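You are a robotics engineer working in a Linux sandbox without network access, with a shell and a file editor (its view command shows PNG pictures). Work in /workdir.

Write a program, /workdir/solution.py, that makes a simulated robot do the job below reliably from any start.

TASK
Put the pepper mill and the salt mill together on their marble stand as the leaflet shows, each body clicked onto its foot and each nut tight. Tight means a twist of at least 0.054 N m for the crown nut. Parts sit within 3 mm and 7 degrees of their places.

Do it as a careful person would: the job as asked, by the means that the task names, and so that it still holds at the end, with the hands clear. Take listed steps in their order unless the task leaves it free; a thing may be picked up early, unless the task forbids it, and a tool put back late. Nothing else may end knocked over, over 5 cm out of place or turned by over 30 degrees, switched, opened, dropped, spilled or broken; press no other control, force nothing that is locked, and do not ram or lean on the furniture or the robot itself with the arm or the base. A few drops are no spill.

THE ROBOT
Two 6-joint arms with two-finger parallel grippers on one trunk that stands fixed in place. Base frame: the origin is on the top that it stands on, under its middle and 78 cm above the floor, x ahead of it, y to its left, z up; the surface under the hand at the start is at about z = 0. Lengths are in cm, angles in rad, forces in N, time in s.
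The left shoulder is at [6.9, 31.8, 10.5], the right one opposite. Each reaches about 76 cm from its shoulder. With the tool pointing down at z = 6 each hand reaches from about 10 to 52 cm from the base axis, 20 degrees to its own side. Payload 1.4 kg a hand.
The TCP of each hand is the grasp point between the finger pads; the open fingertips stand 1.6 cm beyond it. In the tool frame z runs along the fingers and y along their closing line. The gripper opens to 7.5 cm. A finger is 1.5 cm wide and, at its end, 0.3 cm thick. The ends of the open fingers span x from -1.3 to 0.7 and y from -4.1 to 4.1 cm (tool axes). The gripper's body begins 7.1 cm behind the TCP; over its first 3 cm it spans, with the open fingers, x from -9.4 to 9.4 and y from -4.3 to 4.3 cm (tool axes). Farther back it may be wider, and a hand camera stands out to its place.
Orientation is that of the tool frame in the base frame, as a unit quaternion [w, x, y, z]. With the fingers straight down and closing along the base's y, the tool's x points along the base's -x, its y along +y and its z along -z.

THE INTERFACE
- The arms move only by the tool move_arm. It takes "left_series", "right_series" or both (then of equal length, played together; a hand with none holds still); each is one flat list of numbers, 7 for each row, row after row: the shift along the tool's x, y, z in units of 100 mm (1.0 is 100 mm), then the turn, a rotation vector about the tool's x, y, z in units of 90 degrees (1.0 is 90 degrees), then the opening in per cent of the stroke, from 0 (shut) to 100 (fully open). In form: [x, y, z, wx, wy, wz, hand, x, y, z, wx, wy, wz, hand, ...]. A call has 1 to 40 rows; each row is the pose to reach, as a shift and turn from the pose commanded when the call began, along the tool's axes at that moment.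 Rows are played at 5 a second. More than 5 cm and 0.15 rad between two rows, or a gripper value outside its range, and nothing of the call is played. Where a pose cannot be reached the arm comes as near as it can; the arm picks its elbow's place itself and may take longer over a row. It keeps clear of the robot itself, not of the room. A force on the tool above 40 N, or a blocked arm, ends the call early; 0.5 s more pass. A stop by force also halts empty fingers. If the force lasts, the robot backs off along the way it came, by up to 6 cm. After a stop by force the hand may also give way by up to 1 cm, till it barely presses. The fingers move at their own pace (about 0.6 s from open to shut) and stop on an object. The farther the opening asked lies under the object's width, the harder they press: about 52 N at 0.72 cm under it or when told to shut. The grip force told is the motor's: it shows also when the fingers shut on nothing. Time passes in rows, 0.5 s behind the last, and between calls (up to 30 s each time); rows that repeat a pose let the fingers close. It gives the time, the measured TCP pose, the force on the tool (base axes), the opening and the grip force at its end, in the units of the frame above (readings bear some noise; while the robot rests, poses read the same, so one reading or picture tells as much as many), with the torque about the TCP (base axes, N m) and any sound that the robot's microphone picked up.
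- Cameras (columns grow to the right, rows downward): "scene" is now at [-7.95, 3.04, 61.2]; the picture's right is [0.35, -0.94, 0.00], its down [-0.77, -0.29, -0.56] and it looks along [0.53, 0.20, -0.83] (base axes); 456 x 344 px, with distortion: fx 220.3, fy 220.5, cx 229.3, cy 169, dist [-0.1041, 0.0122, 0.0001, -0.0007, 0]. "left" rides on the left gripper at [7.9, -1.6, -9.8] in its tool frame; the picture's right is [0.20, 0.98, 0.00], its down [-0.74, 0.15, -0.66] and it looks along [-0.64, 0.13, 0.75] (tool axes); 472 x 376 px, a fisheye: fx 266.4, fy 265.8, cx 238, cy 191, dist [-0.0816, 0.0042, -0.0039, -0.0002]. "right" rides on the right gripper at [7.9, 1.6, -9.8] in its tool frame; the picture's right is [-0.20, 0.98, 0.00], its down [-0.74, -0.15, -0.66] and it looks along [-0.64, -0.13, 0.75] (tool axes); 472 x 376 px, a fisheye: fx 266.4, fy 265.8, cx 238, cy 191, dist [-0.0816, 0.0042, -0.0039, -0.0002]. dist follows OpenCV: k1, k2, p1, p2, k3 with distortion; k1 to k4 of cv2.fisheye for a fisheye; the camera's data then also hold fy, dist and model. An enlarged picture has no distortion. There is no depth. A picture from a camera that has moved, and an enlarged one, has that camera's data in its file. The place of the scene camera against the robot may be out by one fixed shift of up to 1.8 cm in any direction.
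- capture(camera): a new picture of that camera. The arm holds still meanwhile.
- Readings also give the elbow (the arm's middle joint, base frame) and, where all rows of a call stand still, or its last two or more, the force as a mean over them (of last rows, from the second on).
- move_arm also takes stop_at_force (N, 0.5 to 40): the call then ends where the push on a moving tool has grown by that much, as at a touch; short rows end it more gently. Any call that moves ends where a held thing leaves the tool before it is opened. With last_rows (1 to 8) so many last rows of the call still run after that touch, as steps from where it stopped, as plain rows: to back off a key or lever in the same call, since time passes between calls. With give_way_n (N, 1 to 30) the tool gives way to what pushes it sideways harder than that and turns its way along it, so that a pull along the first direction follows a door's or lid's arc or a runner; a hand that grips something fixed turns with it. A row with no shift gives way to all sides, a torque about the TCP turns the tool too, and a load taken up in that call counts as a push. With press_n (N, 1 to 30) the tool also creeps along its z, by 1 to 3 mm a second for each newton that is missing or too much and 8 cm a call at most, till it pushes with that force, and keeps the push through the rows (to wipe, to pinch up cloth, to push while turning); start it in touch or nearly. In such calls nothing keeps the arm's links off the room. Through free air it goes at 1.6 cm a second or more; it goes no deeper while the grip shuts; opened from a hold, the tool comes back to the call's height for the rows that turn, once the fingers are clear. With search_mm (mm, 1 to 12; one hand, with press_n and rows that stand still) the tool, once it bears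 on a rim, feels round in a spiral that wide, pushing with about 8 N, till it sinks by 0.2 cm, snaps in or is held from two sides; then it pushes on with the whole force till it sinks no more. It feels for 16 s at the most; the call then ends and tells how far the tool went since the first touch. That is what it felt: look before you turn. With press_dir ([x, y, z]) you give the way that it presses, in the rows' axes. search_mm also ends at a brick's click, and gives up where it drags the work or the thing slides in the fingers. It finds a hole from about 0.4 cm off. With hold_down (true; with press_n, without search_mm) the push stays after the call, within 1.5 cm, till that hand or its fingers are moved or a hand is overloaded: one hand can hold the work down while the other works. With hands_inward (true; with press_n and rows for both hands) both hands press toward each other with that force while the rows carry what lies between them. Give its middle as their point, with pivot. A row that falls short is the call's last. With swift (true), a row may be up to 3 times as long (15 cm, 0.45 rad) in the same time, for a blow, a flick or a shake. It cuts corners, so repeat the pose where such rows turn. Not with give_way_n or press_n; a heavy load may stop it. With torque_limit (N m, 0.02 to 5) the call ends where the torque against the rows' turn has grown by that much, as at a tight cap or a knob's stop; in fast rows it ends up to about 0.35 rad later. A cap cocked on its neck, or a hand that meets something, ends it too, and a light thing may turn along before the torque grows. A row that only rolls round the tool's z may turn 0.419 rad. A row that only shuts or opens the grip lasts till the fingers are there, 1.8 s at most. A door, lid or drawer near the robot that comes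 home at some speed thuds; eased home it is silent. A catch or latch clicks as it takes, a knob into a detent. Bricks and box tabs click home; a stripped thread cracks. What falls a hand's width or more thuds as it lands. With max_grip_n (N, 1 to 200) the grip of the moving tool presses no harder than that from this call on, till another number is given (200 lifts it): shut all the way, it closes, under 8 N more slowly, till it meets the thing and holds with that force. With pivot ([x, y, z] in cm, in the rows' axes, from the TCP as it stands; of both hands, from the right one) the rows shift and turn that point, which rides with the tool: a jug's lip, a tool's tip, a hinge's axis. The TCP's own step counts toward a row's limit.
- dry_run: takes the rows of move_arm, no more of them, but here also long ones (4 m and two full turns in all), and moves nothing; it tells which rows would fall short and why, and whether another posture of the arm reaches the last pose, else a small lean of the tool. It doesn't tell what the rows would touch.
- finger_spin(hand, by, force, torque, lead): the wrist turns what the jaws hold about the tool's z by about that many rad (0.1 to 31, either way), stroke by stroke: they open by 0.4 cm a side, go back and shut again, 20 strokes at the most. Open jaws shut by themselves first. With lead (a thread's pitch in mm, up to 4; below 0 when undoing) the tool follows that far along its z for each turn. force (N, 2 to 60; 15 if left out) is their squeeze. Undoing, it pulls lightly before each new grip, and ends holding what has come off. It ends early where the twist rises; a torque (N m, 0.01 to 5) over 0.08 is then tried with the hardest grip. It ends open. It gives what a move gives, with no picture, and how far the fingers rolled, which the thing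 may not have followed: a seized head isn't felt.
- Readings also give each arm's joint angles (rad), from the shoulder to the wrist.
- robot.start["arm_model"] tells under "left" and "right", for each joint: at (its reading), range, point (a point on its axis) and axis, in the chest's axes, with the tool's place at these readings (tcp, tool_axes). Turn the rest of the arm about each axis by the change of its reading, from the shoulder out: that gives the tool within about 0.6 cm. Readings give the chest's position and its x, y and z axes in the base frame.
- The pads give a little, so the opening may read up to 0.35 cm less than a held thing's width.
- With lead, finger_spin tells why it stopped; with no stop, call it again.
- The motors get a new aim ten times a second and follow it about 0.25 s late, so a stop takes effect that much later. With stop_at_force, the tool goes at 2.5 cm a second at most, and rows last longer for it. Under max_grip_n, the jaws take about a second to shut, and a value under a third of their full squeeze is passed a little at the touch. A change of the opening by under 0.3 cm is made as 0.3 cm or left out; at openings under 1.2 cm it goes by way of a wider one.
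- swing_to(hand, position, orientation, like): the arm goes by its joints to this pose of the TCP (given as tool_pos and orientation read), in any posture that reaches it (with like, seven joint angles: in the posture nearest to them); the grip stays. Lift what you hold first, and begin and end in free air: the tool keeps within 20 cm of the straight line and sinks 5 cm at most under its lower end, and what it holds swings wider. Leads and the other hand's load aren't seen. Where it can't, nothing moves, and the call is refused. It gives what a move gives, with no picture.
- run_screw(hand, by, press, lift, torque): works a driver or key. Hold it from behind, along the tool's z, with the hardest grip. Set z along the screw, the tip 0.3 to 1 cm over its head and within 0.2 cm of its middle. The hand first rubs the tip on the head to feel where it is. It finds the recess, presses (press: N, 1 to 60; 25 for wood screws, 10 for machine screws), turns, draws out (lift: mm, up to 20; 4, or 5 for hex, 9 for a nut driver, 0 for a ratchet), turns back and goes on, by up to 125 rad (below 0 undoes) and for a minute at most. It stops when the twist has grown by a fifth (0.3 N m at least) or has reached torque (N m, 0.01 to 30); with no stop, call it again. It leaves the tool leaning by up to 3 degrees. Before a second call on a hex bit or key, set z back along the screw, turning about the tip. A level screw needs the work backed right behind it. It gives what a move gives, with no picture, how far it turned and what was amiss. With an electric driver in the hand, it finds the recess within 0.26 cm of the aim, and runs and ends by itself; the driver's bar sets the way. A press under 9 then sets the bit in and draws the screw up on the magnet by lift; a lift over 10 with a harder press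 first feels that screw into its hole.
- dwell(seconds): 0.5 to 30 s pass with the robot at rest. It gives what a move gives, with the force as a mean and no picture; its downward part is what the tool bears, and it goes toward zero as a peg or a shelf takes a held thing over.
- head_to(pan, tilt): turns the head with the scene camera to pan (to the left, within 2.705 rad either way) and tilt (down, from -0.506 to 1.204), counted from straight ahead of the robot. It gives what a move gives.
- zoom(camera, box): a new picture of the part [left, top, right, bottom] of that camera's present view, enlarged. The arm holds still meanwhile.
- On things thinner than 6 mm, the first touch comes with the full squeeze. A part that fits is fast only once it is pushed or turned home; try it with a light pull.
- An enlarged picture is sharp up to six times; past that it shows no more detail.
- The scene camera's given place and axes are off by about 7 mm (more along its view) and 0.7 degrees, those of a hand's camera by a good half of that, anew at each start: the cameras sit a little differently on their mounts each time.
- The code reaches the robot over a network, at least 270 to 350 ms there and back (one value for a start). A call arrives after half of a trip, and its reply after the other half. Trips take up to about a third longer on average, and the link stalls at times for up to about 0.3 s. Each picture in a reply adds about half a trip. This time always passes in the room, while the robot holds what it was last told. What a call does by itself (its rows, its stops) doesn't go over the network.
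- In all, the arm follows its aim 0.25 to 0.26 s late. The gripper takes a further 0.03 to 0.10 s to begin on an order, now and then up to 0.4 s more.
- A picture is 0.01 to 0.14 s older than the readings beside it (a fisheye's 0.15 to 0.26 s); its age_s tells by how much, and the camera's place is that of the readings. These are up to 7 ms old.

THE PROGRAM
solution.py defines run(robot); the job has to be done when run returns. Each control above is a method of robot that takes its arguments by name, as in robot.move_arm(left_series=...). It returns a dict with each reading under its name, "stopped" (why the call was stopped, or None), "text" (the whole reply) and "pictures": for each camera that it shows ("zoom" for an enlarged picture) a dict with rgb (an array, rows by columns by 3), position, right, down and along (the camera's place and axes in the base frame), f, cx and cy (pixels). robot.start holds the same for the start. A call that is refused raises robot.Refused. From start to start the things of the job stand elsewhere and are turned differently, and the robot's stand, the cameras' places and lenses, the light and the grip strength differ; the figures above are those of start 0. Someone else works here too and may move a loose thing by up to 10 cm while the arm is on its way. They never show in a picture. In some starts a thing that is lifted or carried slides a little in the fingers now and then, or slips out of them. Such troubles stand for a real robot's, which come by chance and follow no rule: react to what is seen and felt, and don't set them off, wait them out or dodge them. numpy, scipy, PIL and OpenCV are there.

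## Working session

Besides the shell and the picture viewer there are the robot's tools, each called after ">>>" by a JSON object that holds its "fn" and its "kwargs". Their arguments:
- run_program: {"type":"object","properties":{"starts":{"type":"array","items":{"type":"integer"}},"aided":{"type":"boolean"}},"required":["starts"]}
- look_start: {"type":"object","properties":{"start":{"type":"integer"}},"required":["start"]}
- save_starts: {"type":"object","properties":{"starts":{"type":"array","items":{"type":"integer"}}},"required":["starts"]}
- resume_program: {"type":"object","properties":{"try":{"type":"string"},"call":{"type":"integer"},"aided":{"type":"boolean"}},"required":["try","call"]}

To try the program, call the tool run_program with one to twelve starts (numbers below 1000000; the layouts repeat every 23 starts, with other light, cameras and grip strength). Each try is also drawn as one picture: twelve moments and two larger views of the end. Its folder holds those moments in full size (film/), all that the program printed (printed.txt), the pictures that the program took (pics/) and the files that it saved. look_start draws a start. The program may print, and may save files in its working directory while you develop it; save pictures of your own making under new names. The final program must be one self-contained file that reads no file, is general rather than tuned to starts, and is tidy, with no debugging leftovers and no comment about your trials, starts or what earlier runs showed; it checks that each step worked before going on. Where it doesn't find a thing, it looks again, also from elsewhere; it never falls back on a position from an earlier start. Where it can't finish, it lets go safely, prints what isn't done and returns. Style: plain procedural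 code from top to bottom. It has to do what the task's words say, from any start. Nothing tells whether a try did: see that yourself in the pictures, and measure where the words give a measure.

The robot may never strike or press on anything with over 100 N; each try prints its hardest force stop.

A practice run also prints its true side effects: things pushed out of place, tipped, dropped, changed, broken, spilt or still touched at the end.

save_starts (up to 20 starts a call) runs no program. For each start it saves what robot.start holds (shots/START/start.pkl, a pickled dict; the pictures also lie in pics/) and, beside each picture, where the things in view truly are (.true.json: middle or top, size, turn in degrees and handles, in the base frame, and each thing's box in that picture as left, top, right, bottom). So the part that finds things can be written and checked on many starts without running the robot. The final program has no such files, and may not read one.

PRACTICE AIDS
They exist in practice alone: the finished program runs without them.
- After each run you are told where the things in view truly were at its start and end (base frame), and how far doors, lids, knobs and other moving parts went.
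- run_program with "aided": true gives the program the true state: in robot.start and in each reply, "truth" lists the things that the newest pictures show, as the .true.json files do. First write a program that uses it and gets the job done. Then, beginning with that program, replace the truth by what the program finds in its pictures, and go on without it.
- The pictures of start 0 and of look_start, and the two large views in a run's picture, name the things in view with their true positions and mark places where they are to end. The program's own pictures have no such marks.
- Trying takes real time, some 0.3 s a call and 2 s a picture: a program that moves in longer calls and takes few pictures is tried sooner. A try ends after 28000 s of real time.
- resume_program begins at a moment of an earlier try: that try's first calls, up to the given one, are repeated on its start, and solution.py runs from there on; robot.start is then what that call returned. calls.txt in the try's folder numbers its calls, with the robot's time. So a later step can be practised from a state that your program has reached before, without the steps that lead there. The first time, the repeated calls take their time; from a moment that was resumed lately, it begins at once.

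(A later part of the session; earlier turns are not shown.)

```bash
cd /workdir && cat src/5_parts.py src/6_moves.py
```

```text
# ---------------------------------------------------------------- finding the parts

def colours_at(cam, X, others):
    """Logarithms of red/green, green/blue and blue at those of the points that the camera sees."""
    X = X[in_frame(cam, project(cam, X)) & ~hidden_by_hand(cam, X)]
    for other in others:
        X = X[~hidden_by_turned(other, X, cam.pos)]
    if not len(X):
        return np.zeros((0, 3))
    r, g, b = np.log(sample(cam.rgb, project(cam, X)[None])[0] + 8.0).T
    return np.c_[r - g, g - b, b]


def circle(part, r, h, count=24):
    angle = np.arange(count) * 2 * np.pi / count
    return on_axis(part, h) + r * np.c_[np.cos(angle), np.sin(angle)] @ part.R[:, :2].T


def is_board(colours):
    return (np.abs(colours[:, :2] - S.board_colour) < [0.14, 0.22]).all(1)


def appearance(cams, part, others):
    """How much of the ground round a part is board, and the part's colour against that ground."""
    ground, colours = [], []
    r, h = {'shaft': (0.6, 2.2), 'ring': (1.45, 1.9)}.get(part.kind, (0.7 * radius(part.kind), 0.6 * height(part.kind)))
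    for cam in cams:
        around = colours_at(cam, circle(part, footprint(part.kind) + 0.6, 0), others + [part])
        on_board = is_board(around)
        own = colours_at(cam, circle(part, r, h), others)
        ground += list(on_board)
        if len(own) > 8 and on_board.sum() > 2:
            colours.append(np.median(own, axis=0) - np.median(around[on_board], axis=0))
    return (np.mean(ground), np.median(colours, axis=0)) if colours else (0.0, np.zeros(3))


def mills_for(kind, colour):
    """The mills that a part of this colour may belong to."""
    wood = ['salt'] if colour[0] < -0.4 else ['pepper'] if colour[0] > 0.17 and colour[1] > 0.05 else []
    if kind in WOODEN:
        return wood
    if wood or colour[1] > (0.08 if kind == 'ring' else -0.08):
        return []
    if kind in ('ring', 'shaft'):
        return ['salt' if colour[2] > 0.2 else 'pepper']
    return list(MILLS)


def footprint(kind):
    return radius('holder' if kind == 'shaft' else kind)


def with_holder(part):
    """A part on the board together with what it stands in."""
    if part.kind != 'shaft':
        return [part]
    return [part, thing('holder', np.r_[on_axis(part, 1.2)[:2], board_z()])]


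def seen_score(cams, part, others, shifts, grain):
    """Match of a part's outline in all pictures that show it, for each shift."""
    total, views = np.zeros(len(shifts)), 0.6
    centres = on_axis(part, min(height(part.kind) / 2, 2)) + shifts
    for cam in cams:
        seen = in_frame(cam, project(cam, centres), 8) & ~hidden_by_hand(cam, centres)
        for other in others:
            seen &= ~hidden_by_turned(other, centres, cam.pos)
        if seen.any():
            edges = np.vstack([outline(cam, piece, with_holder(part), 3, False) for piece in with_holder(part)])
            edges = edges[edges[:, 2] < board_z() + 5] if part.kind == 'shaft' else edges
            total = total + seen * match(cam, edges, shifts, grain)
            views = views + seen
    return total / views


def has_room(pos, kind, others):
    on_stand = np.abs((pos - S.stand.pos) @ S.stand.R)[..., :2] < np.add(STAND_HALF, footprint(kind) - 0.6)
    free = ~on_stand.all(-1)
    for other in others:
        free = free & (flat_distance(pos, other.pos) > footprint(kind) + footprint(other.kind) - 0.6)
    return free


def candidates(cams, tiles, kind, others):
    """Places on the board that look like this kind of part, the likeliest first."""
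    grain = 0.2 if radius(kind) < 1.2 else 0.3
    shifts, found = grid(3, grain), []
    for tile in tiles:
        scores = seen_score(cams, thing(kind, tile), [], shifts, grain) * has_room(tile + shifts, kind, others)
        for _ in range(3):
            best = scores.argmax()
            found.append((scores[best], tile + shifts[best]))
            scores[flat_distance(shifts, shifts[best]) < 1.5] = 0
    parts = []
    for score, pos in sorted(found, key=lambda f: -f[0]):
        if score < 0.12 or len(parts) > 9:
            break
        part = thing(kind, pos)
        ground, part.colour = appearance(cams, part, others)
        if ground > 0.45 and mills_for(kind, part.colour):
            shifts = grid(0.6, 0.1)
            scores = seen_score(cams, part, others, shifts, 0.15)
            part.pos, part.score = pos + shifts[scores.argmax()], scores.max() * min(1, ground / 0.7)
            parts.append(part)
    return sorted(parts, key=lambda p: -p.score)


def find_lean(cams, shaft, others, reach):
    """Turn a shaft about its lower end to where its rod is seen."""
    leans, pivot = grid(reach, reach / 14), on_axis(shaft, 1.0)
    scores = np.zeros(len(leans))
    for cam in cams:
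        edges = outline(cam, shaft, others, 2)
        for h in np.arange(4, 14, 1.5):
            piece = edges[np.abs((edges[:, :3] - shaft.pos) @ shaft.R[:, 2] - h) < 0.75]
            scores += match(cam, piece, leans * (h - 1), max(0.08, reach / 14 * h))
    best = leans[(scores * (1 - 0.1 * (leans ** 2).sum(1) / reach ** 2)).argmax()]
    shaft.R = swing(shaft.R[:, 2], unit(shaft.R[:, 2] + best)) @ shaft.R
    shaft.pos = pivot - shaft.R[:, 2]


def study_shaft(shaft):
    """Look at a shaft from two sides, since it may lean in its holder."""
    holder, cams = shaft.holder, []
    for turn in np.array([-30, 30]) * np.sign(bearing(shaft.pos) - bearing(tool_pose()[0])) * DEG:
        heading = bearing(shaft.pos) + turn
        glide(*raised(shaft.pos + rot(UP * heading) @ [-9, 0, 0], tool_axes(heading, 23 * DEG), 23))
        cam = look([shaft.pos, on_axis(shaft, 14)], 3.5)
        cam.pos = cam.pos - best_shift([cam], [holder, thing('cone', shaft.pos)], things(shaft), 1.8, cam.R)[0]
        cams.append(cam)
    find_lean(cams, shaft, things(), 0.28)
    refine(cams, [shaft, holder], [slack([shaft], on_axis(shaft, 1), 0.05, [.05, .05, 0]),
                                   *[slack([cam], shaft.pos, 0.2) for cam in cams]], things(), WIDE[3:])


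def things(but=None):
    """Everything that stands on the board or the stand."""
    return [t for t in [*S.parts.values(), *S.holders] if t is not but and t is not S.held]


def follow_stand():
    """If the stand is no longer where it was, find it again."""
    travel(*lookout(bearing(S.stand.pos) + 60 * DEG, 32))
    cam, stand = look(S.stand.pos, 10.5, 'scene'), copy(S.stand)
    refine([cam], [stand], [slack([stand], stand.pos, 0.1)], things())
    if stand.support < 0.4:
        S.stand = find_stand(S.stand.pos[2])
        for part in S.parts.values():
            if part.fitted:
                suppose_at(part, LEVEL[part.kind])


def board_tiles(cams):
    """The middles of those 6 cm squares within reach that show some of the board."""
    before = S.stand.pos + box((-6, -7, -8), range(-8, 9), [-STAND_THICK]) @ S.stand.R.T
    S.board_colour = np.median(np.vstack([colours_at(cam, before, things()) for cam in cams]), axis=0)[:2]
    tiles = []
    for tile in np.r_[S.stand.pos[:2], board_z()] + grid(42, 6):
        colours = np.vstack([colours_at(cam, tile + grid(4, 1), ()) for cam in cams])
        if 12 < flat_distance(tile, S.arm.points[0]) < 54 and is_board(colours).sum() > 0.12 * len(colours):
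            tiles.append(tile)
    return tiles


def survey(attempt):
    """Look over the whole board, from other places at each attempt, and find the parts that are still loose."""
    cams = []
    for turn in np.arange(-48, 61, 18) + (0, 9, -5, 4, -9, 6)[attempt]:
        (glide if cams else travel)(*lookout(bearing(S.stand.pos) + turn * DEG, 16, 22.5, 21 * DEG))
        if S.opening < FULL_OPENING:
            set_jaws(FULL_OPENING)
        eye, axes = hand_camera_pose()
        cams.append(look(eye + axes @ [0, -4, 30], 15))
    S.parts = {key: part for key, part in S.parts.items() if part.fitted}
    S.holders = [part.holder for part in S.parts.values() if part.kind == 'shaft']
    tiles = board_tiles(cams)
    for kind in ('body', 'foot', 'head', 'ring', 'shaft', 'spring', 'nut'):
        if all((mill, kind) in S.parts for mill in MILLS):
            continue
        for part in candidates(cams, tiles, kind, things()):
            mills = [mill for mill in mills_for(kind, part.colour) if (mill, kind) not in S.parts]
            if mills and has_room(part.pos, kind, things()):
                part.mill, part.fitted, part.clicked, part.fitting = mills[0], False, False, None
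                S.parts[part.mill, kind] = part
                if kind == 'shaft':
                    part.holder = with_holder(part)[1]
                    S.holders.append(part.holder)
    S.area = half_spaces(np.array([t.pos[:2] for t in things()] + [S.stand.pos[:2] + k for k in np.eye(2)]))
    for shaft in [part for part in S.parts.values() if part.kind == 'shaft' and not part.fitted]:
        study_shaft(shaft)


# ---------------------------------------------------------------- moving among the parts

def surface(part):
    """Points on a turned part, about 0.8 cm apart."""
    profile = PROFILE[part.kind]
    section = np.vstack([np.linspace(a, b, int(np.linalg.norm(b - a) / 0.8) + 1, endpoint=False)
                         for a, b in zip(profile, np.roll(profile, -1, 0))])
    return np.vstack([circle(part, r, h, int(8 * r) + 3) for r, h in section])


def obstacles(*but):
    top = S.stand.pos + box(np.linspace(-4.6, 4.6, 10), np.linspace(-9, 9, 19), [0]) @ S.stand.R.T
    return np.vstack([top] + [surface(t) for t in things() if not any(t is b for b in but)])


def slide_room(part):
    """A long part may slide down between the fingers without falling out of them."""
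    return 0.9 if height(part.kind) > 5 else 0.0


def clearance(poses, opening, cloud, held=None):
    """Least distance of the hand and what it holds from the cloud of points and from the board."""
    pieces = hand_pieces(opening)
    rear = np.vstack(pieces[4:])
    if held is not None:
        inside, ends = thing(held.kind, *held.hold), (-slide_room(held), height(held.kind))
        pieces.append(np.vstack([circle(inside, radius(held.kind), h, 10) for h in ends]))
    pieces, gap = [half_spaces(piece) for piece in pieces], np.inf
    for P, R in poses:
        X = (cloud[flat_distance(cloud, P) < 20] - P) @ R
        gap = min([gap, (rear @ R[2]).min() + P[2] - board_z()]
                  + [(X @ planes[:, :3].T + planes[:, 3]).max(1).min(initial=np.inf) for planes in pieces])
    return gap


def raised(P, R, z):
    """The pose lifted to at least z, and leaning outward as far as the arm needs to reach it."""
    if z <= P[2]:
        return P, R
    P, turn = np.r_[P[:2], z], rotvec(tool_axes(bearing(P), 54 * DEG) @ R.T)
    for share in np.linspace(0, 1, 11):
        if joint_room(posture_for(P, rot(turn * share) @ R)) > 0.04:
            return P, rot(turn * share) @ R
    raise Trouble('a pose is out of reach')


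def travel(P, R, opening=None):
    """Go up, across and down to a pose, at the lowest height that clears everything."""
    S.drift = np.zeros(3)
    ends, cloud, best = [S.q, reachable_posture(P, R)], obstacles(), (-np.inf, None)
    opening = S.opening if opening is None else opening
    width = S.width if S.held else max(opening, S.width)
    needed = min(1.8, clearance([tool_pose(q) for q in ends], width, cloud, S.held) - 0.1)
    for z in np.arange(min(tool_pose()[0][2], P[2]), 33, 1.5):
        try:
            rise, fall = ([q] + postures_along(q, [raised(*tool_pose(q), z)], 3.2) for q in ends)
        except Trouble:
            continue
        postures = rise[1:] + postures_between(rise[-1], fall[-1]) + fall[-2::-1]
        if min(map(joint_room, postures)) < -0.03:
            continue
        gap = clearance([tool_pose(q) for q in postures], width, cloud, S.held)
        best = max(best, (gap, postures), key=lambda b: b[0])
        if gap >= needed:
            break
    if best[0] < min(needed, 0.5):
        raise Trouble('there is no free way for the hand')
    play(aims_along(best[1]), [opening] * len(best[1]))


def shoulder_arc(about):
    """How the point `about` (tool frame) moves for each rad of the shoulder."""
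    P, R = chain(S.q)[:2]
    return jacobian(S.q, P + R @ about)[:3, 1]


def miss_below(goal, about):
    """By how much the shoulder's arc would carry the point `about` past the goal."""
    P, R = tool_pose()
    miss, arc = goal - P - R @ about, shoulder_arc(about)
    return (miss - arc * miss[2] / arc[2])[:2]


def trim(goal, about, tolerance):
    """Aim the shoulder's arc at the goal. The wrist is rocked less and less, which overcomes its friction."""
    bias = np.array([-.0035, -.002, 0])
    for _ in range(2):
        miss = miss_below(goal, about)
        P, R = chain(S.q)[:2]
        J, arc = jacobian(S.q, P + R @ about)[:, 3:], shoulder_arc(about)
        A = np.vstack([J[:2] - np.outer(arc[:2] / arc[2], J[2]), 2.5 * J[3:]])
        wrist = S.q[3:] + np.linalg.lstsq(A, np.r_[miss, 0, 0, 0], rcond=None)[0]
        play([np.r_[(S.q - DROOP)[:3], wrist + bias + swing_size * FRICTION[3:]]
              for swing_size in np.repeat([1.4, -1.3, 1.15, -1.0, 0.85, -0.6, 0], 2)[:-1]])
        if np.linalg.norm(miss_below(goal, about)) < tolerance:
            return
        bias += 0.5 * (wrist - S.q[3:])


def dip(depth, about):
    """Lower the hand by the shoulder alone; friction holds the other joints."""
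    turn, rest = -depth / shoulder_arc(about)[2], S.q - DROOP
    count = int(abs(depth) / 0.2) + 2
    play([rest + np.eye(6)[1] * (turn * u + np.sign(turn) * FRICTION[1]) for u in np.linspace(0, 1, count)])


def pushing(force, about):
    """The change of aim that makes the point `about` push with this force (N)."""
    P, R = chain(S.q)[:2]
    return jacobian(S.q, P + R @ about)[:3].T @ force / 100 / STIFFNESS
```

```bash
cd /workdir && cat src/7_pick.py
```

```text
# ---------------------------------------------------------------- picking up

# Height of the fingertips on the part, its width there, opening to come with, squeeze (N), tilts (degrees).
GRIP = {
    'foot': SimpleNamespace(h=0.65, width=5.0, opening=6.8, force=35, tilts=(18, 24, 30)),
    'shaft': SimpleNamespace(h=7.0, width=0.6, opening=4.0, force=25, tilts=(35, 40)),
    'ring': SimpleNamespace(h=1.6, width=3.2, opening=5.0, force=35, tilts=(42, 39)),
    'spring': SimpleNamespace(h=1.6, width=1.16, opening=3.0, force=22, tilts=(36, 40)),
    'body': SimpleNamespace(h=3.4, width=4.5, opening=7.0, force=45, tilts=(32, 36)),
    'head': SimpleNamespace(h=0.8, width=5.05, opening=7.0, force=35, tilts=(25, 30)),
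    'nut': SimpleNamespace(h=0.4, width=1.68, opening=3.4, force=25, tilts=(24, 28)),
}


def grasp_pose(part, heading, tilt):
    R = swing(UP, part.R[:, 2]) @ tool_axes(heading, tilt)
    return on_axis(part, GRIP[part.kind].h) - R @ TIP, R


def hover_pose(part, heading, tilt):
    """Just above the part, or just before a shaft."""
    P, R = grasp_pose(part, heading, tilt)
    if part.kind == 'shaft':
        return P + rot(UP * heading) @ [-3.5, 0, 2.5], R
    return P + UP * (height(part.kind) - GRIP[part.kind].h + 1.3), R


def overhang(P, R):
    """How far the hand stands out over the surroundings, beyond the area of the parts."""
    palm = P + box((-9.5, 1.3), (-5.5, 5.5), [-7]) @ R.T
    return max(0, (palm[:, :2] @ S.area[:, :2].T + S.area[:, 2]).max() - 5)


def share_seen(eye, part, others):
    X = circle(part, radius(part.kind), 0.3, 12)
    return 1 - np.any([X[:, 0] > np.inf] + [hidden_by_turned(other, X, eye) for other in others], axis=0).mean()


def heading_merit(mill, heading):
    """At a mill the hand should point outward, yet crosswise to the scene camera's view."""
    view = unit((seat(mill) - S.lens['scene'].pos) * [1, 1, 0])
    return 2 * min(abs(np.cross(view, rot(UP * heading)[:, 0])[2]), 0.8) - 0.8 * (heading - bearing(seat(mill))) ** 2


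def plan_grasp(part):
    """The heading and tilt with the most room and a free view."""
    grip, cloud, plans = GRIP[part.kind], obstacles(part), []
    for rank, tilt in enumerate(np.array(grip.tilts) * DEG):
        for turn in np.arange(-84, 85, 12) * DEG:
            heading = bearing(part.pos) + turn
            hover, (P, R) = hover_pose(part, heading, tilt), grasp_pose(part, heading, tilt)
            poses = [hover, ((hover[0] + P) / 2, R), (P, R), (P + 3 * UP, R)]
            room = min(joint_room(posture_for(*pose)) for pose in poses)
            if room > 0.04:
                gap = clearance(poses, grip.opening, cloud)
                view = share_seen(hover[0] + R @ S.mount.pos, part, things(part))
                merit = min(gap, 2.2) + 5 * min(room, 0.2) + view - 0.3 * (abs(turn) + rank + overhang(P, R))
                if part.kind == 'shaft':
                    merit += max(heading_merit(part.mill, heading + k) for k in np.arange(-2, 3) * np.pi / 2)
                plans.append((merit - 10 * (gap < 0.2), heading, tilt))
    if not plans or max(plans)[0] < -5:
        raise Trouble(f'there is no room to grip {name(part)}')
    return max(plans)[1:]


def sight_loose(part, reach):
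    """Measure a loose part afresh with the hand camera."""
    cam = look([part.pos, on_axis(part, height(part.kind))], radius(part.kind) + 0.5 + reach)
    if part.kind == 'shaft':
        both = [part, part.holder]
        shift = best_shift([cam], both, things(), reach, np.eye(3), 0.2)[0]
        part.pos, part.holder.pos = part.pos + shift, part.holder.pos + shift
        find_lean([cam], part, things(), 0.04)
        refine([cam], both, [slack([part], on_axis(part, 1), 0.05, [.02, .02, 0]),
                             slack(both, part.pos, [.2, .2, .1])], things())
    else:
        snap([cam], part, things(), reach, depth=reach * (0.6 if part.kind in WOODEN else 0.25))
        refine([cam], [part], [slack([part], part.pos, 0.3)], things())
    if part.support < (0.65 if part.kind == 'shaft' else 0.58):
        raise Trouble(f'{name(part)} is not where it was')


def hold(part):
    """Note where the part now sits in the hand."""
    P, R = tool_pose()
    part.hold = (part.pos - P) @ R, R.T @ part.R


def off_middle(part):
    """How far a held part seems to be from the middle of the jaws."""
    return (part.hold[0] + GRIP[part.kind].h * part.hold[1][:, 2])[1]


def gripped(part):
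    return 0.6 * GRIP[part.kind].width < S.width < GRIP[part.kind].width + 0.6


def off_grip(part):
    P, R = tool_pose()
    return on_axis(part, GRIP[part.kind].h) - P - R @ TIP


def grasp(part, heading, tilt, sight):
    """Bring the open fingers round a part, guided by the function `sight`, and shut them."""
    grip = GRIP[part.kind]
    for _ in range(3):
        sight(part, 0.6)
        if np.linalg.norm(off_grip(part)) < 0.45:
            break
        move(grasp_pose(part, heading, tilt))
    if np.linalg.norm(off_grip(part)) > 1:
        raise Trouble(f'the hand does not come to {name(part)}')
    if np.linalg.norm(miss_below(on_axis(part, grip.h), TIP)) > 0.14:
        trim(on_axis(part, grip.h), TIP, 0.14)
    if abs(off_grip(part)[2]) > 0.15:
        dip(-off_grip(part)[2], TIP)
    set_jaws(0, max_grip_n=grip.force)
    if not gripped(part):
        raise Trouble(f'{name(part)} was not gripped')
    hold(part)
    part.hold[0][1] -= off_middle(part)
    S.held = part


def pick(part):
    heading, tilt = plan_grasp(part)
    travel(*hover_pose(part, heading, tilt), GRIP[part.kind].opening)
    sight_loose(part, 2.0)
    move(hover_pose(part, heading, tilt), grasp_pose(part, heading, tilt), step=1.5)
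    grasp(part, heading, tilt, sight_loose)
    P, R = tool_pose()
    part.home = part.pos, R
    move((P + 3.5 * part.R[:, 2], R), step=1.2)
```

```bash
cd /workdir && cat src/8_fit.py
```

```text
# ---------------------------------------------------------------- putting on

# Levels are heights of a part's lower end over the stand's top.
LEVEL = {'foot': 0, 'shaft': -0.8, 'ring': 0.4, 'spring': 1.9, 'body': 1.3, 'head': 8.9, 'nut': 12.2}
ROD_TOP = LEVEL['shaft'] + height('shaft')
THREAD_START, PITCH = 12.8, 0.1
# Narrow places on a part's way down: their level, how far it goes in, and how well it must be aimed.
GATES = {
    'foot': [(0.4, 0.4, 0.13)],
    'shaft': [(0.0, 0.8, 0.1)],
    'ring': [(1.9, 0.7, 0.1)],
    'spring': [(ROD_TOP, 0.6, 0.12)],
    'body': [(1.9, 0.4, 0.14)],
    'head': [(ROD_TOP, 0.6, 0.11), (9.5, 0.6, 0.2)],
    'nut': [(ROD_TOP, ROD_TOP - THREAD_START, 0.1)],
}
# Where to feel for a gate, as (ahead, left) of where it is seen.
FEELS = [(0, 0), (0, 0), (-.15, 0), (.15, 0), (0, .13), (0, -.13), (-.28, 0), (.28, 0)]
# These would swivel between the fingertips if they were pushed and turned where they catch.
DELICATE = ('ring', 'spring', 'head')


def carried(part):
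    """Update the held part's pose from the hand's."""
    P, R = tool_pose()
    part.pos, part.R = P + R @ part.hold[0], R @ part.hold[1]


def pose_holding(part, pos, R):
    """The tool pose nearest to R that has the held part upright with its lower end at pos."""
    R = swing(R @ part.hold[1][:, 2], UP) @ R
    return pos - R @ part.hold[0], R


def heading_of(R):
    return np.arctan2(-R[1, 0], -R[0, 0])


def stack(mill):
    return [part for (owner, _), part in S.parts.items() if owner == mill and part.fitted]


def level_of(part):
    return part.pos[2] - S.stand.pos[2]


def on_mill(mill, level):
    return seat(mill) + level * UP


def suppose_at(part, level):
    part.pos, part.R = on_mill(part.mill, level), np.eye(3)


def arrival_level(part):
    return max([1.2] + [LEVEL[t.kind] + height(t.kind) for t in stack(part.mill)]) + 1.7 + slide_room(part)


def room_at(part, poses):
    """Room to the joints' limits and to everything but the part's own mill."""
    room = min(joint_room(posture_for(*pose)) for pose in poses)
    return room, clearance(poses, GRIP[part.kind].opening, obstacles(part, *stack(part.mill)))


def plan_fitting(part):
    """Tool axes for putting a part on its mill. A shaft's square peg is kept square to the stand."""
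    R, plans = tool_pose()[1], []
    turns = bearing(seat(part.mill)) - heading_of(R) + np.arange(-60, 61, 10) * DEG
    if part.kind == 'shaft':
        peg = S.stand.R.T @ R @ part.hold[1][:, 0]
        turns = np.arange(-2, 3) * np.pi / 2 - np.arctan2(peg[1], peg[0])
    for turn in turns:
        poses = [pose_holding(part, on_mill(part.mill, level), rot(UP * turn) @ R)
                 for level in np.linspace(arrival_level(part), LEVEL[part.kind] + 0.5, 4)]
        room, gap = room_at(part, poses)
        if room > 0.02 and gap > 0.2:
            merit = min(gap, 2) + 10 * min(room, 0.12) + heading_merit(part.mill, heading_of(poses[0][1]))
            plans.append((merit, poses[0][1]))
    if not plans:
        raise Trouble(f'the {part.mill} mill is out of reach')
    return max(plans, key=lambda plan: plan[0])[1]


def visible_stack(part):
    """What is on the part's mill already and can be seen, each set to its proper place."""
    fixed = [t for t in stack(part.mill) if t is not part]
    for t in fixed:
        suppose_at(t, LEVEL[t.kind])
    covered = ('ring', 'spring') if any(t.kind == 'body' for t in fixed) else ()
    return [t for t in fixed if t.kind not in covered]


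def slipped(part, cams, others):
    """The likeliest poses that a part may have taken by sliding and swivelling between the fingertips."""
    grip, axes, guesses = on_axis(part, GRIP[part.kind].h), tool_pose()[1], []
    for angle in np.arange(-40, 41, 4) if part.kind == 'shaft' else np.arange(-27, 28, 9):
        turn = rot(axes[:, 1] * angle * DEG)
        guess = copy(part, pos=grip + turn @ (part.pos - grip), R=turn @ part.R)
        guess.score = snap(cams, guess, others, 1.8 if part.held else 0.4, axes[:, [0, 2, 1]])
        guesses.append(guess)
    return sorted(guesses, key=lambda guess: -guess.score)[:2]


def locate(part, cams, reach):
    """Fit a part, its mill and the hand camera's pose to a picture from each camera. Tells whether they agree."""
    hand, scene = cams
    fixed = visible_stack(part)
    others = fixed + [t for t in things(part) if flat_distance(t.pos, seat(part.mill)) > 1]
    axes, held = tool_pose()[1], part is S.held
    # A spring's outline is ragged, so a held one is taken to be midway between the jaws.
    centred = held and part.kind == 'spring'
    swivel = np.array([.03, .1, .03]) / (3 if part.kind == 'spring' else 1)

    def fit(guess, reach):
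        if centred:
            guess.score = snap(cams, guess, others, 1.3 * reach, axes[:, [0, 2, 1]])
        else:
            guess.score = snap(cams, guess, others, reach, ray_axes(hand, on_axis(guess, 1)), 1.5 * reach)
        grip = on_axis(guess, GRIP[part.kind].h)
        refine(cams, [guess] + fixed + [S.stand],
               [slack([guess], grip, [.15, .015 if centred else .15, .15], swivel, axes),
                slack([hand, guess] if held else [hand], grip, 0.2, 0.006), slack([scene], grip, 0.03),
                *[slack([t], t.pos, [.06, .06, .02], np.array([.015, .015, 0]) * (t.kind == 'shaft')) for t in fixed]],
               others)
        return guess

    shift = best_shift([hand], fixed + [S.stand], others + [part], reach + 0.2, ray_axes(hand, part.pos))[0]
    hand.pos = hand.pos - shift
    supposed = copy(part, pos=part.pos - shift * held, held=held)
    first = fit(copy(supposed), reach)
    for rod in fixed:
        if rod.kind == 'shaft' and rod.support < 0.8 and level_of(part) > 6 and part.kind != 'nut':
            find_lean(cams, rod, others + [first], 0.1)
            fit(first, reach)
    best = first
    if first.support < 0.86:
        rivals = [fit(guess, 0.3) for guess in slipped(supposed, cams, others)]
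        lead = 0.15 if part.kind == 'spring' else 0.07
        best = fit(max([first] + rivals, key=lambda guess: guess.support + lead * (guess is first)), 0.1)
    part.support, part.score = best.support, best.score
    if S.stand.support < 0.45 or part.support < (0.78 if part.kind == 'shaft' else 0.55):
        return False
    part.pos, part.R, R = best.pos, best.R, hand.R @ S.mount.R.T
    part.hold = (part.pos - hand.pos) @ R + S.mount.pos, R.T @ part.R
    if held and not centred and part.support > 0.7:
        S.mount.pos[1] -= 0.2 * np.clip(off_middle(part), -0.1, 0.1)
    P, R = tool_pose()
    S.drift = S.drift + part.pos - P - R @ part.hold[0]
    return True


def watch(part, reach):
    """Measure a part against its mill in both cameras; if that fails, seek it farther afield."""
    if part is S.held:
        carried(part)
    below = thing('rim', on_mill(part.mill, max(0, level_of(part) - 2.2)))
    points = np.vstack([circle(part, radius(part.kind), h) for h in (0, min(height(part.kind), 9))]
                       + [circle(below, 2.9 if level_of(part) < 6 else 0.5, 0)])
    for reach in (reach, reach + 1.2):
        cams = [look(points, 0.3 + reach), look(np.vstack([points, seat(part.mill)]), reach, 'scene')]
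        if locate(part, cams, reach):
            return
    raise Trouble(f'{name(part)} or its mill is not seen where it should be')


def gate_point(part, level):
    return on_axis(S.parts[part.mill, 'shaft'], height('shaft')) if level == ROD_TOP else on_mill(part.mill, level)


def lift_to(part, level, R):
    """The tool pose that has the held part straight above or below where it is, at this level."""
    return pose_holding(part, part.pos + (level - level_of(part)) * UP, R)


def line_up(part, R, level, offset, tolerance):
    """Bring the held part to just over a gate, aimed at it."""
    for round_ in range(5):
        goal = gate_point(part, level) + offset
        miss = np.linalg.norm(miss_below(goal, part.hold[0]))
        if miss > 0.6 or not 0.35 < level_of(part) - level < 1.35 or lean(part) > 3 * DEG:
            over = max(level_of(part), arrival_level(part) if miss > 1.2 else level + 0.85)
            move(lift_to(part, over, R), pose_holding(part, goal + (over - level) * UP, R),
                 pose_holding(part, goal + 0.85 * UP, R), step=1.5)
        elif miss < tolerance + 0.015 * round_:
            return
        trim(goal, part.hold[0], tolerance)
        watch(part, 0.3)


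def free_turn(part, R, most):
    """How far, up to `most`, the hand can turn about the mill with the part."""
    for turn in most * np.linspace(1, 0, 10):
        room, gap = room_at(part, [pose_holding(part, part.pos, rot(UP * turn * u) @ R) for u in (0.5, 1)])
        if room > 0.05 and gap > 0.7:
            break
    return turn


def twirl(part, R, most):
    """Turn the held part to and fro under a light push, so that it finds its way in."""
    turns = [free_turn(part, R, most), free_turn(part, R, -most), 0]
    poses = [pose_holding(part, part.pos, rot(UP * turn) @ R) for turn in turns]
    postures = postures_along(S.q, poses, 1.0, part.hold[0])
    push = pushing(-4 * UP, part.hold[0])
    play([aim + push for aim in aims_along(postures)])


def pass_gate(part, R, level, depth, tolerance):
    """Feed the held part through a narrow place; where it catches, lift it and feel round."""
    if level_of(part) > level + 2.5:
        move(*[pose_holding(part, on_mill(part.mill, over), R) for over in (level_of(part), level + 1.1)], step=1.2)
        watch(part, 0.4)
    for attempt, feel in enumerate(FEELS):
        line_up(part, R, level, rot(UP * heading_of(R))[:, :2] @ feel, tolerance)
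        for push in range(2 if part.kind in DELICATE else 3):
            if push < 2:
                dip(level_of(part) - level + depth + 0.2 + 0.2 * push, part.hold[0])
            else:
                twirl(part, R, (20 + 25 * (attempt > 0) * (part.kind == 'shaft')) * DEG)
            watch(part, 0.3)
            astray = flat_distance(part.pos, gate_point(part, level)) > 0.45 or lean(part) > 7 * DEG
            if level_of(part) < level - 0.55 * depth and not astray:
                return
            if astray or (part.kind in DELICATE and level_of(part) > level - 0.15):
                break
        move(lift_to(part, level + 0.9, R), step=1.2)
        watch(part, 0.3)
    raise Trouble(f'{name(part)} does not go in')


def lower_spring(spring, R):
    """Lead the spring down the rod. Being round it, the spring cannot be far from the mill's axis."""
    aside = (spring.pos - seat(spring.mill)) * [1, 1, 0]
    S.drift = S.drift - unit(aside) * max(0, np.linalg.norm(aside) - 0.3)
    move(pose_holding(spring, on_mill(spring.mill, LEVEL['spring'] + 1.6), R), step=1.2)
    watch(spring, 0.5)
    if flat_distance(spring.pos, seat(spring.mill)) > 0.5:
        raise Trouble(f'{name(spring)} is not round the rod')


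def click_home(body, R):
    """Push the body down, harder and harder, till its catch snaps."""
    rest = S.q - DROOP
    for force in (12, 24, 33, 39, 44, 48):
        if body.clicked or S.force[2] > 34:
            break
        play([rest + pushing(-force * UP, body.hold[0])] * 3)
    play([rest] * 2)
    if not body.clicked:
        raise Trouble(f'{name(body)} has not clicked')


def screw_down(nut, R):
    """Turn the nut down stroke by stroke till it is so tight that the fingers slide on it."""
    grip, level, twists, hard, low = GRIP['nut'], level_of(nut), [], 0, 0
    R = pose_holding(nut, nut.pos, rot(UP * (bearing(nut.pos) - heading_of(R))) @ R)[1]
    first, last = free_turn(nut, R, 57 * DEG), free_turn(nut, R, -57 * DEG)

    def sweep(q, end, drop):
        postures, start = [q], rotvec(tool_pose(q)[1] @ R.T)[2]
        for turn in np.linspace(start, end, int(abs(end - start) / 0.135) + 2)[1:]:
            axes = rot(UP * turn) @ R
            postures.append(reachable_posture(on_mill(nut.mill, level + grip.h - drop) - axes @ TIP, axes))
        return postures

    pose = pose_holding(nut, nut.pos - 0.2 * UP, rot(UP * last) @ R)
    play(aims_along(postures_along(S.q, [pose], 1.0, nut.hold[0])))
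    S.held = None
    for stroke in range(1, 49):
        seated = hard > 0 and level < LEVEL['nut'] + 0.25
        back = sweep(S.q, (first + last) / 2 if seated else first, 0)
        forth = sweep(back[-1], last, 0.1)
        play([S.aim] + aims_along(back[1:] + forth), [grip.opening] * len(back) + [0] * len(forth),
             max_grip_n=grip.force + 9 * seated)
        level = max(level - PITCH * (first - last) / (2 * np.pi), LEVEL['nut'] - 0.1)
        twists.append(abs(S.aim - S.q)[5] * STIFFNESS[5])
        rolled_off = not gripped(nut)
        if rolled_off:
            hard = max(hard, 1)
            set_jaws(grip.opening)
        elif S.torque[2] > 0.115 or twists[-1] > np.median(twists) + 0.07:
            hard += 1
        else:
            hard = max(hard - 1, 0)
        say('stroke', stroke, hard, round(twists[-1], 3), S.width, S.squeeze, S.torque, S.force)
        if stroke % 5 == 0 or hard > 2 or rolled_off:
            watch(nut, 0.4 if rolled_off else 0.3)
            level = level_of(nut)
        low += level < LEVEL['nut'] + 0.12
        if level < LEVEL['nut'] + 0.25 and (hard > 2 or low > 12):
            return
        if stroke > 9 and level > THREAD_START - 0.05:
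            break
    raise Trouble(f'{name(nut)} does not come tight')


def backed_off(P, R):
    return raised(P - 3.5 * R[:, 2] * [1, 1, 0], R, P[2] - 3.5 * R[2, 2])


def let_go(part):
    S.held = None
    set_jaws(min(GRIP[part.kind].width + 1.4, FULL_OPENING))
    move(backed_off(*tool_pose()), step=1.5)


def sits(part):
    """Look whether a part that was let go is in its place."""
    suppose_at(part, LEVEL[part.kind])
    watch(part, 0.4)
    sunk = abs(level_of(part) - LEVEL[part.kind]) < {'spring': 0.45, 'nut': 0.33}.get(part.kind, 0.22)
    return sunk and flat_distance(part.pos, seat(part.mill)) < 0.33 and lean(part) < 5 * DEG


def over_mill(part):
    return flat_distance(part.pos, seat(part.mill)) < 2


def made_fast(part):
    """Whether a part can no longer be lifted off its mill."""
    return part.clicked or (part.kind == 'nut' and over_mill(part) and level_of(part) < THREAD_START - 0.1)


def put_on(part):
    """Bring the held part into its place, let it go and check it."""
    carried(part)
    R, gates = tool_pose()[1], GATES[part.kind][-1:]
    if not over_mill(part) or level_of(part) > ROD_TOP:
        R, gates = plan_fitting(part), GATES[part.kind]
        travel(*pose_holding(part, on_mill(part.mill, arrival_level(part)), R))
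    part.fitting = heading_of(R)
    watch(part, 0.8)
    for gate in [] if made_fast(part) else gates:
        pass_gate(part, R, *gate)
    {'spring': lower_spring, 'body': click_home, 'nut': screw_down}.get(part.kind, lambda *_: None)(part, R)
    let_go(part)
    if not sits(part):
        raise Trouble(f'{name(part)} does not sit in its place')
    suppose_at(part, LEVEL[part.kind])
    part.fitted = True


# ---------------------------------------------------------------- the job

def take_off():
    """Lift the held part clear of its mill."""
    carried(S.held)
    if over_mill(S.held):
        P, R = tool_pose()
        move(raised(P, R, P[2] + arrival_level(S.held) - level_of(S.held)), step=1.2)
        carried(S.held)


def set_back(part):
    """Stand the held part where it came from."""
    P, R = pose_holding(part, *part.home)
    travel(P + 3.5 * UP, R)
    move((P, R), step=0.7)
    carried(part)
    let_go(part)


def draw_back(keep):
    """Get the hand clear of everything; it keeps what it holds, or else stands it on the board."""
    if S.held and not made_fast(S.held):
        take_off()
        if not keep:
            set_back(S.held)
    elif S.opening == 0:
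        S.held = None
        set_jaws(min(S.width + 1.4, FULL_OPENING))
    travel(*lookout(bearing(tool_pose()[0])))


def take_again(part):
    """Grip a part that was left on its mill unfinished."""
    heading, tilt, part.fitting = part.fitting, GRIP[part.kind].tilts[0] * DEG, None
    suppose_at(part, LEVEL[part.kind])
    travel(*backed_off(*grasp_pose(part, heading, tilt)), GRIP[part.kind].opening)
    watch(part, 0.8)
    move(grasp_pose(part, heading, tilt), step=1.5)
    grasp(part, heading, tilt, watch)


def fetch(mill, kind, attempt):
    """Get a part into the hand, from wherever it is."""
    part = S.parts.get((mill, kind))
    if part and part.fitting is not None and over_mill(part):
        return take_again(part)
    if attempt or not part:
        survey(attempt)
    if (mill, kind) not in S.parts:
        raise Trouble(f'the {mill} {kind} was not found')
    pick(S.parts[mill, kind])


def install(mill, kind):
    for attempt in range(6):
        try:
            if attempt:
                draw_back(keep=attempt % 3)
                follow_stand()
            if not S.held:
                fetch(mill, kind, attempt)
            return put_on(S.held)
        except (Trouble, S.robot.Refused) as trouble:
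            print(f'{trouble}; trying again')
    raise Trouble(f'the {mill} {kind} could not be fitted')


def run(robot):
    steps = [(mill, kind) for kind in LEVEL for mill in MILLS]
    try:
        get_ready(robot)
        while steps:
            install(*steps[0])
            steps.pop(0)
        print('Both mills are assembled.')
    except (Trouble, robot.Refused) as trouble:
        print(f'Stopped: {trouble}. Not done:', ', '.join(' '.join(step) for step in steps))
    try:
        if S.parts:
            draw_back(keep=False)
    except (Trouble, robot.Refused) as trouble:
        print(f'The hand could not be drawn back: {trouble}.')
```

```bash
cd /workdir && cat dev/mk.sh dev/hooks.py dev/t_all.py dev/t_drop.py dev/lib.py dev/dr0.py dev/dr1.py dev/dl.py
```

```text
#!/bin/bash
# mk.sh TEST [checkpoint.pkl]
cd /workdir; cat src/*.py dev/hooks.py > solution.py
if [ -n "$2" ]; then python3 -c "
import gzip,base64,re;print('CK=',base64.b64encode(gzip.compress(open('$2','rb').read())));print('DEV.base=',int(re.search(r'ck_(\d+)','$2').group(1)))" >> solution.py; fi
cat dev/$1.py >> solution.py; python3 -m py_compile solution.py; date


# ---- dev hooks
import pickle, time, gzip, base64, copy as pycopy, traceback
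np.set_printoptions(precision=2,suppress=True,linewidth=200)
DEV=SimpleNamespace(log=[],n=0,base=0,shots=0,t0=time.time(),last={},off=False,views=[],truth=[],known={},quiet=False,f=open('trace.txt','w'))
def say(*a): print(f"[{DEV.n+DEV.base} {DEV.last.get('time_s',0):.0f}s]",*a,flush=True,file=DEV.f)
_print=print
def print(*a,**k):
    if 'file' not in k: say('PRINT',*a)
    _print(*a,**k)
class Tap:
    def __init__(s,r): s.r=r; s.start=r.start; s.Refused=r.Refused; DEV.log.append(('start',{},dict(r.start))); DEV.last=r.start
    def __getattr__(s,n):
        def f(**k):
            try: r=getattr(s.r,n)(**k)
            except s.Refused as e:
                say('REFUSED',n,e); DEV.n+=1; DEV.log.append((n,k,str(e))); raise
            DEV.n+=1
            q=dict(r);q['pictures']={c:dict(p,rgb=cv2.imencode('.jpg',p['rgb'],[1,95])[1]) for c,p in r.get('pictures',{}).items()}
            DEV.log.append((n,k,q))
            if 'time_s' in r: DEV.last=r
            if 'truth' in r and n=='zoom':
                if DEV.truth and DEV.tt==DEV.n-1: DEV.truth=r['truth']+[t for t in DEV.truth if not any(t['name']==u['name'] and t['centre']==u['centre'] for u in r['truth'])]
                else: DEV.truth=r['truth']
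                DEV.tt=DEV.n
            if r.get('stopped'): say('STOPPED',n,r['stopped'])
            for l in r['text'].split('\n'):
                if not l.startswith(('time_s','left','right','chest','head pan')) and 'times; it has' not in l and 'stops so far' not in l: say('   TEXT',l[:300])
            return r
        return f
def dump():
    if not DEV.off: pickle.dump(DEV.log,open('log.pkl','wb'));pickle.dump(DEV.views,open('views.pkl','wb'))
def slim(c):
    if not hasattr(c,'jpg'): c.jpg=cv2.imencode('.jpg',c.rgb,[1,95])[1]
    return SimpleNamespace(**{k:v if k=='jpg' else pycopy.copy(v) for k,v in vars(c).items() if k not in('image','fields','rgb')})
def state():
    for l in S.lens.values(): l.rgb=l.image=None
    return pickle.dumps({k:v for k,v in vars(S).items() if k not in('robot','sights')})
_look=look
DEV.cams=[]
def look(*a):
    c=_look(*a);DEV.cams=DEV.cams[-1:]+[c];DEV.views.append(SimpleNamespace(n=DEV.n+DEV.base,fn='look',cams=[slim(c)],args=a));return c
def logged(fn,count):
    f=globals()[fn]
    def g(part,reach):
        v=SimpleNamespace(fn=fn,key=(part.mill,part.kind),reach=reach,pre=state())
        try: return f(part,reach)
        finally:
            v.n=DEV.n+DEV.base;v.post=state();v.truth=DEV.truth;v.cams=[slim(c) for c in DEV.cams[-count:]];DEV.views.append(v)
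    globals()[fn]=g
logged('watch',2);logged('sight_loose',1)
def checkpoint(tag):
    d={k:v for k,v in vars(S).items() if k!='robot'}
    for l in d['lens'].values(): l.rgb=l.image=None
    pickle.dump(d,open(f'ck_{DEV.n+DEV.base:04d}_{tag}.pkl','wb'))
def restore(robot,b):
    vars(S).update(pickle.loads(gzip.decompress(base64.b64decode(b)))); S.robot=robot
def true_of(part):
    DEV.ts=np.r_[np.round((S.stand.pos[:2]-[39.5,30.2])/5)*5+[39.5,30.2],5.6]
    c=(on_axis(part,height(part.kind)/2)-S.stand.pos)@S.stand.R+DEV.ts;ts=[t for t in DEV.truth if part.kind in t['name'] and 'size' in t and 'holder' not in t['name']]
    if not ts: return ''
    t=min(ts,key=lambda t:np.linalg.norm(c-t['centre']))
    return f"| E{c-t['centre']} y{t['yaw']:.0f} t{t['tilt']} L{t['foot_top_z'][0]-5.6:.1f}"
def wrap(n,after,before=None):
    f=globals()[n]
    def g(*a,**k):
        b=before(*a,**k) if before else None;r=None
        try:
            r=f(*a,**k);return r
        finally: after(b,r,*a,**k)
    globals()[n]=g
def _w0(part,reach):
    if part is S.held: carried(part)
    return part.pos.copy()
wrap('sight_loose',lambda p0,r,part,reach:say('sight',part.kind,'d',part.pos-p0,'z',round(part.pos[2]-board_z(),2),'s',round(part.support,2),'off',off_grip(part),true_of(part)),lambda part,reach:part.pos.copy())
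wrap('watch',lambda p0,r,part,reach:say('watch',part.kind,'d',part.pos-p0,'L',round(level_of(part),2),'off',(part.pos-seat(part.mill))[:2],'lean',(part.R[:2,2]/DEG).round(1),'tip',(gate_point(part,ROD_TOP)-seat(part.mill))[:2] if level_of(part)>8 else '','s',round(getattr(part,'support',0),2),round(getattr(part,'score',0),2),[round(float(getattr(t,'support',0)),1) for t in (S.stand,S.parts[part.mill,'shaft'])],true_of(part)),_w0)
wrap('trim',lambda a,r,goal,about,tolerance:say('trim',a[0],'->',miss_below(goal,about),DEV.n-a[1]),lambda goal,about,tolerance:(miss_below(goal,about),DEV.n))
wrap('dip',lambda z,r,depth,about:say('dip',round(depth,2),round(z-tool_pose()[0][2],2)),lambda *a:tool_pose()[0][2])
wrap('click_home',lambda z,r,*a:say('click',r,[l[2]['left_wrist_force'][2] for l in DEV.log[z:]]),lambda *a:len(DEV.log))
wrap('twirl',lambda z,r,*a:say('twirl',round(z-tool_pose()[0][2],2)),lambda *a:tool_pose()[0][2])
wrap('pick',lambda z,r,part:say('== picked',name(part),S.width,'heading',round(heading_of(tool_pose()[1])/DEG)))
wrap('plan_fitting',lambda z,R,part:say('fit heading',None if R is None else round(heading_of(R)/DEG)))
wrap('survey',lambda z,r,a:say('survey',len(S.parts),' '.join(f'{m[0]}{k}{(p.pos[:2]-S.stand.pos[:2]).round(1)}' for (m,k),p in S.parts.items() if not p.fitted)))
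wrap('get_ready',lambda z,r,robot:say('ready',getattr(S,'stand',None) and (S.stand.pos,S.stand.support),len(getattr(S,'sights',[])),S.mount.pos,S.lens['scene'].pos))
wrap('install',lambda z,r,m,k:None,lambda m,k:(say('#### install',m,k),checkpoint(m[0]+k)))
_run=run
def run(robot):
    try:
        if 'CK' in globals():
            tap=Tap(robot);restore(tap,CK)
            globals()['get_ready']=lambda r:None
            _i=install
            globals()['install']=lambda m,k:None if (m,k) in S.parts and S.parts[m,k].fitted else _i(m,k)
            _run(tap)
        else: _run(Tap(robot))
    except Exception: say(traceback.format_exc());raise
    finally: say('real',round(time.time()-DEV.t0),'cpu',round(time.process_time()));dump()

def run(robot):
    tap=Tap(robot)
    try:
        get_ready(tap);survey(0)
        rng=np.random.default_rng(int(robot.start['pictures']['scene']['rgb'].sum())%100000)
        kinds=list(rng.permutation(['foot','ring','spring','head','nut']))+[rng.choice(['shaft','body'])]
        _play=play
        for kind in kinds:
            part=S.parts.get((rng.choice(MILLS),kind))
            if not part: continue
            try:
                pick(part);R=plan_fitting(part)
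                level=arrival_level(part) if kind in('foot','shaft') else 14.9
                def dropper(aims,openings=None,**k):
                    globals()['play']=_play
                    i=int(rng.uniform(.12,.8)*len(aims));w=S.width+.35
                    S.held=None;aims=aims[:i+4]
                    say('DROP',name(part),'row',i,'at',tool_pose(aims[i])[0]-[*S.stand.pos[:2],board_z()],'from',part.home[0][:2]-S.stand.pos[:2])
                    return _play(aims,[0]*i+[w]*(len(aims)-i))
                globals()['play']=dropper
                travel(*pose_holding(part,on_mill(part.mill,level),R))
            except Trouble as t:
                say('trouble',t);globals()['play']=_play
                draw_back(False);continue
            del S.parts[part.mill,kind]
            draw_back(False)
            cams=[];truth={}
            for turn in np.arange(-48,61,18):
                glide(*lookout(bearing(S.stand.pos)+turn*DEG,16,22.5,21*DEG))
                eye,axes=hand_camera_pose()
                cams.append(look(eye+axes@[0,-4,30],15))
                for t in DEV.truth:
                    if 'size' in t: truth[t['name'],tuple(t['centre'])]=t
            cams.append(look(S.stand.pos+[-5,7,-2],33,'scene'))
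            for t in DEV.truth:
                if 'size' in t: truth[t['name'],tuple(t['centre'])]=t
            DEV.views.append(SimpleNamespace(n=DEV.n,fn='drop',key=(part.mill,kind),post=state(),truth=list(truth.values()),cams=[slim(c) for c in cams]))
            say('LANDED',kind,[(t['name'],t['centre'],t['tilt']) for t in truth.values() if (kind in t['name'] or t['tilt']>20) and 'holder' not in t['name']])
        draw_back(False)
    except Exception: say(traceback.format_exc());raise
    finally: say('real',round(time.time()-DEV.t0),'cpu',round(time.process_time()));dump()
import sys,glob,pickle,numpy as np,cv2,copy as pycopy
from types import SimpleNamespace as NS
exec(compile(''.join(open(f).read() for f in sorted(glob.glob('/workdir/src/*.py'))),'src','exec'),globals())
from grid import grid as montage
np.set_printoptions(precision=2,suppress=True,linewidth=200)
def wake(c):
    c=pycopy.copy(c)
    if hasattr(c,'jpg'): c.rgb=cv2.imdecode(c.jpg,1)
    c.image=cv2.GaussianBlur(np.sqrt(c.rgb.astype(np.float32)/255+.02),(0,0),.7);c.fields={};return c
def views(run): return pickle.load(open(glob.glob(f'/workdir/runs/{run}')[0]+'/views.pkl','rb'))
def draw(cam,items,others=(),text='',size=440,around=None,dots=True):
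    lo=np.zeros(2);span=cam.size.max()
    if around is not None:
        X,r=around;span=2*r*cam.focal[0]/np.linalg.norm(X-cam.pos);lo=project(cam,X)-span/2
    k=size/span;M=np.array([[k,0,-k*lo[0]],[0,k,-k*lo[1]]])
    im=cv2.warpAffine(np.ascontiguousarray((255*(cam.rgb[:,:,::-1]/255.)**0.75).astype(np.uint8)),M,(size,size),flags=cv2.INTER_CUBIC)
    for it,col in zip(items,[(0,255,0),(255,0,255),(0,255,255),(255,255,0),(0,0,255)]*9):
        if not dots: break
        for u,v in np.round((project(cam,outline(cam,it,list(items)+list(others))[:,:3])-lo)*k).astype(int):
            if 0<=u<size and 0<=v<size: im[v:v+2,u:u+2]=col
    cv2.putText(im,text,(4,16),0,0.5,(0,0,255),1);return im
from lib import *
run,kind=sys.argv[1:3]
v=[v for v in views('023_start'+run) if v.fn=='drop' and v.key[1]==kind][0]
vars(S).update(pickle.loads(v.post))
montage([draw(wake(c),[],[],str(i),400) for i,c in enumerate(v.cams)],4)
from lib import *
ims=[];D=pickle.load(open('drops.pkl','rb'))
for a in sys.argv[2:]:
    run,kind,nm=a.split(':')
    v=D[run,kind]
    vars(S).update(pickle.loads(v.post))
    ts=v.ts
    t=max([t for t in v.truth if nm in t['name'] and 'holder' not in t['name']],key=lambda t:t['tilt'])
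    X=S.stand.pos+S.stand.R@(t['centre']-ts)
    cs=[wake(c) for c in v.cams[:7]];cs=sorted([c for c in cs if in_frame(c,project(c,X),30)],key=lambda c:np.linalg.norm(c.pos-X))[:2]
    ims+=[draw(c,[],[],f'{a} {t["tilt"]}',266,(X,float(sys.argv[1]))) for c in cs]
montage(ims,6)

from lib import *
D=pickle.load(open('drops.pkl','rb'))
print(np.array(S.arm.limits) if hasattr(S,'arm') else '')
for (run,kind),v in D.items():
    vars(S).update(pickle.loads(v.post))
    known=[(on_axis(p,height(p.kind)/2)-S.stand.pos)@S.stand.R+v.ts for p in S.parts.values() if p.kind==kind]
    ts=[t for t in v.truth if kind in t['name'] and 'holder' not in t['name'] and t['centre'][1]>-10 and all(np.linalg.norm(k-t['centre'])>.8 for k in known)]
    v.t=ts[0] if ts else None
    if not ts or ts[0]['tilt']>4 or ts[0]['foot_top_z'][0]>3.8: print(run,v.key,[(t['name'],(np.array(t['centre'])-v.ts).round(1),t['tilt'],t['yaw'],t['foot_top_z']) for t in ts])
print(S.arm.limits)
pickle.dump(D,open('drops.pkl','wb'))
```

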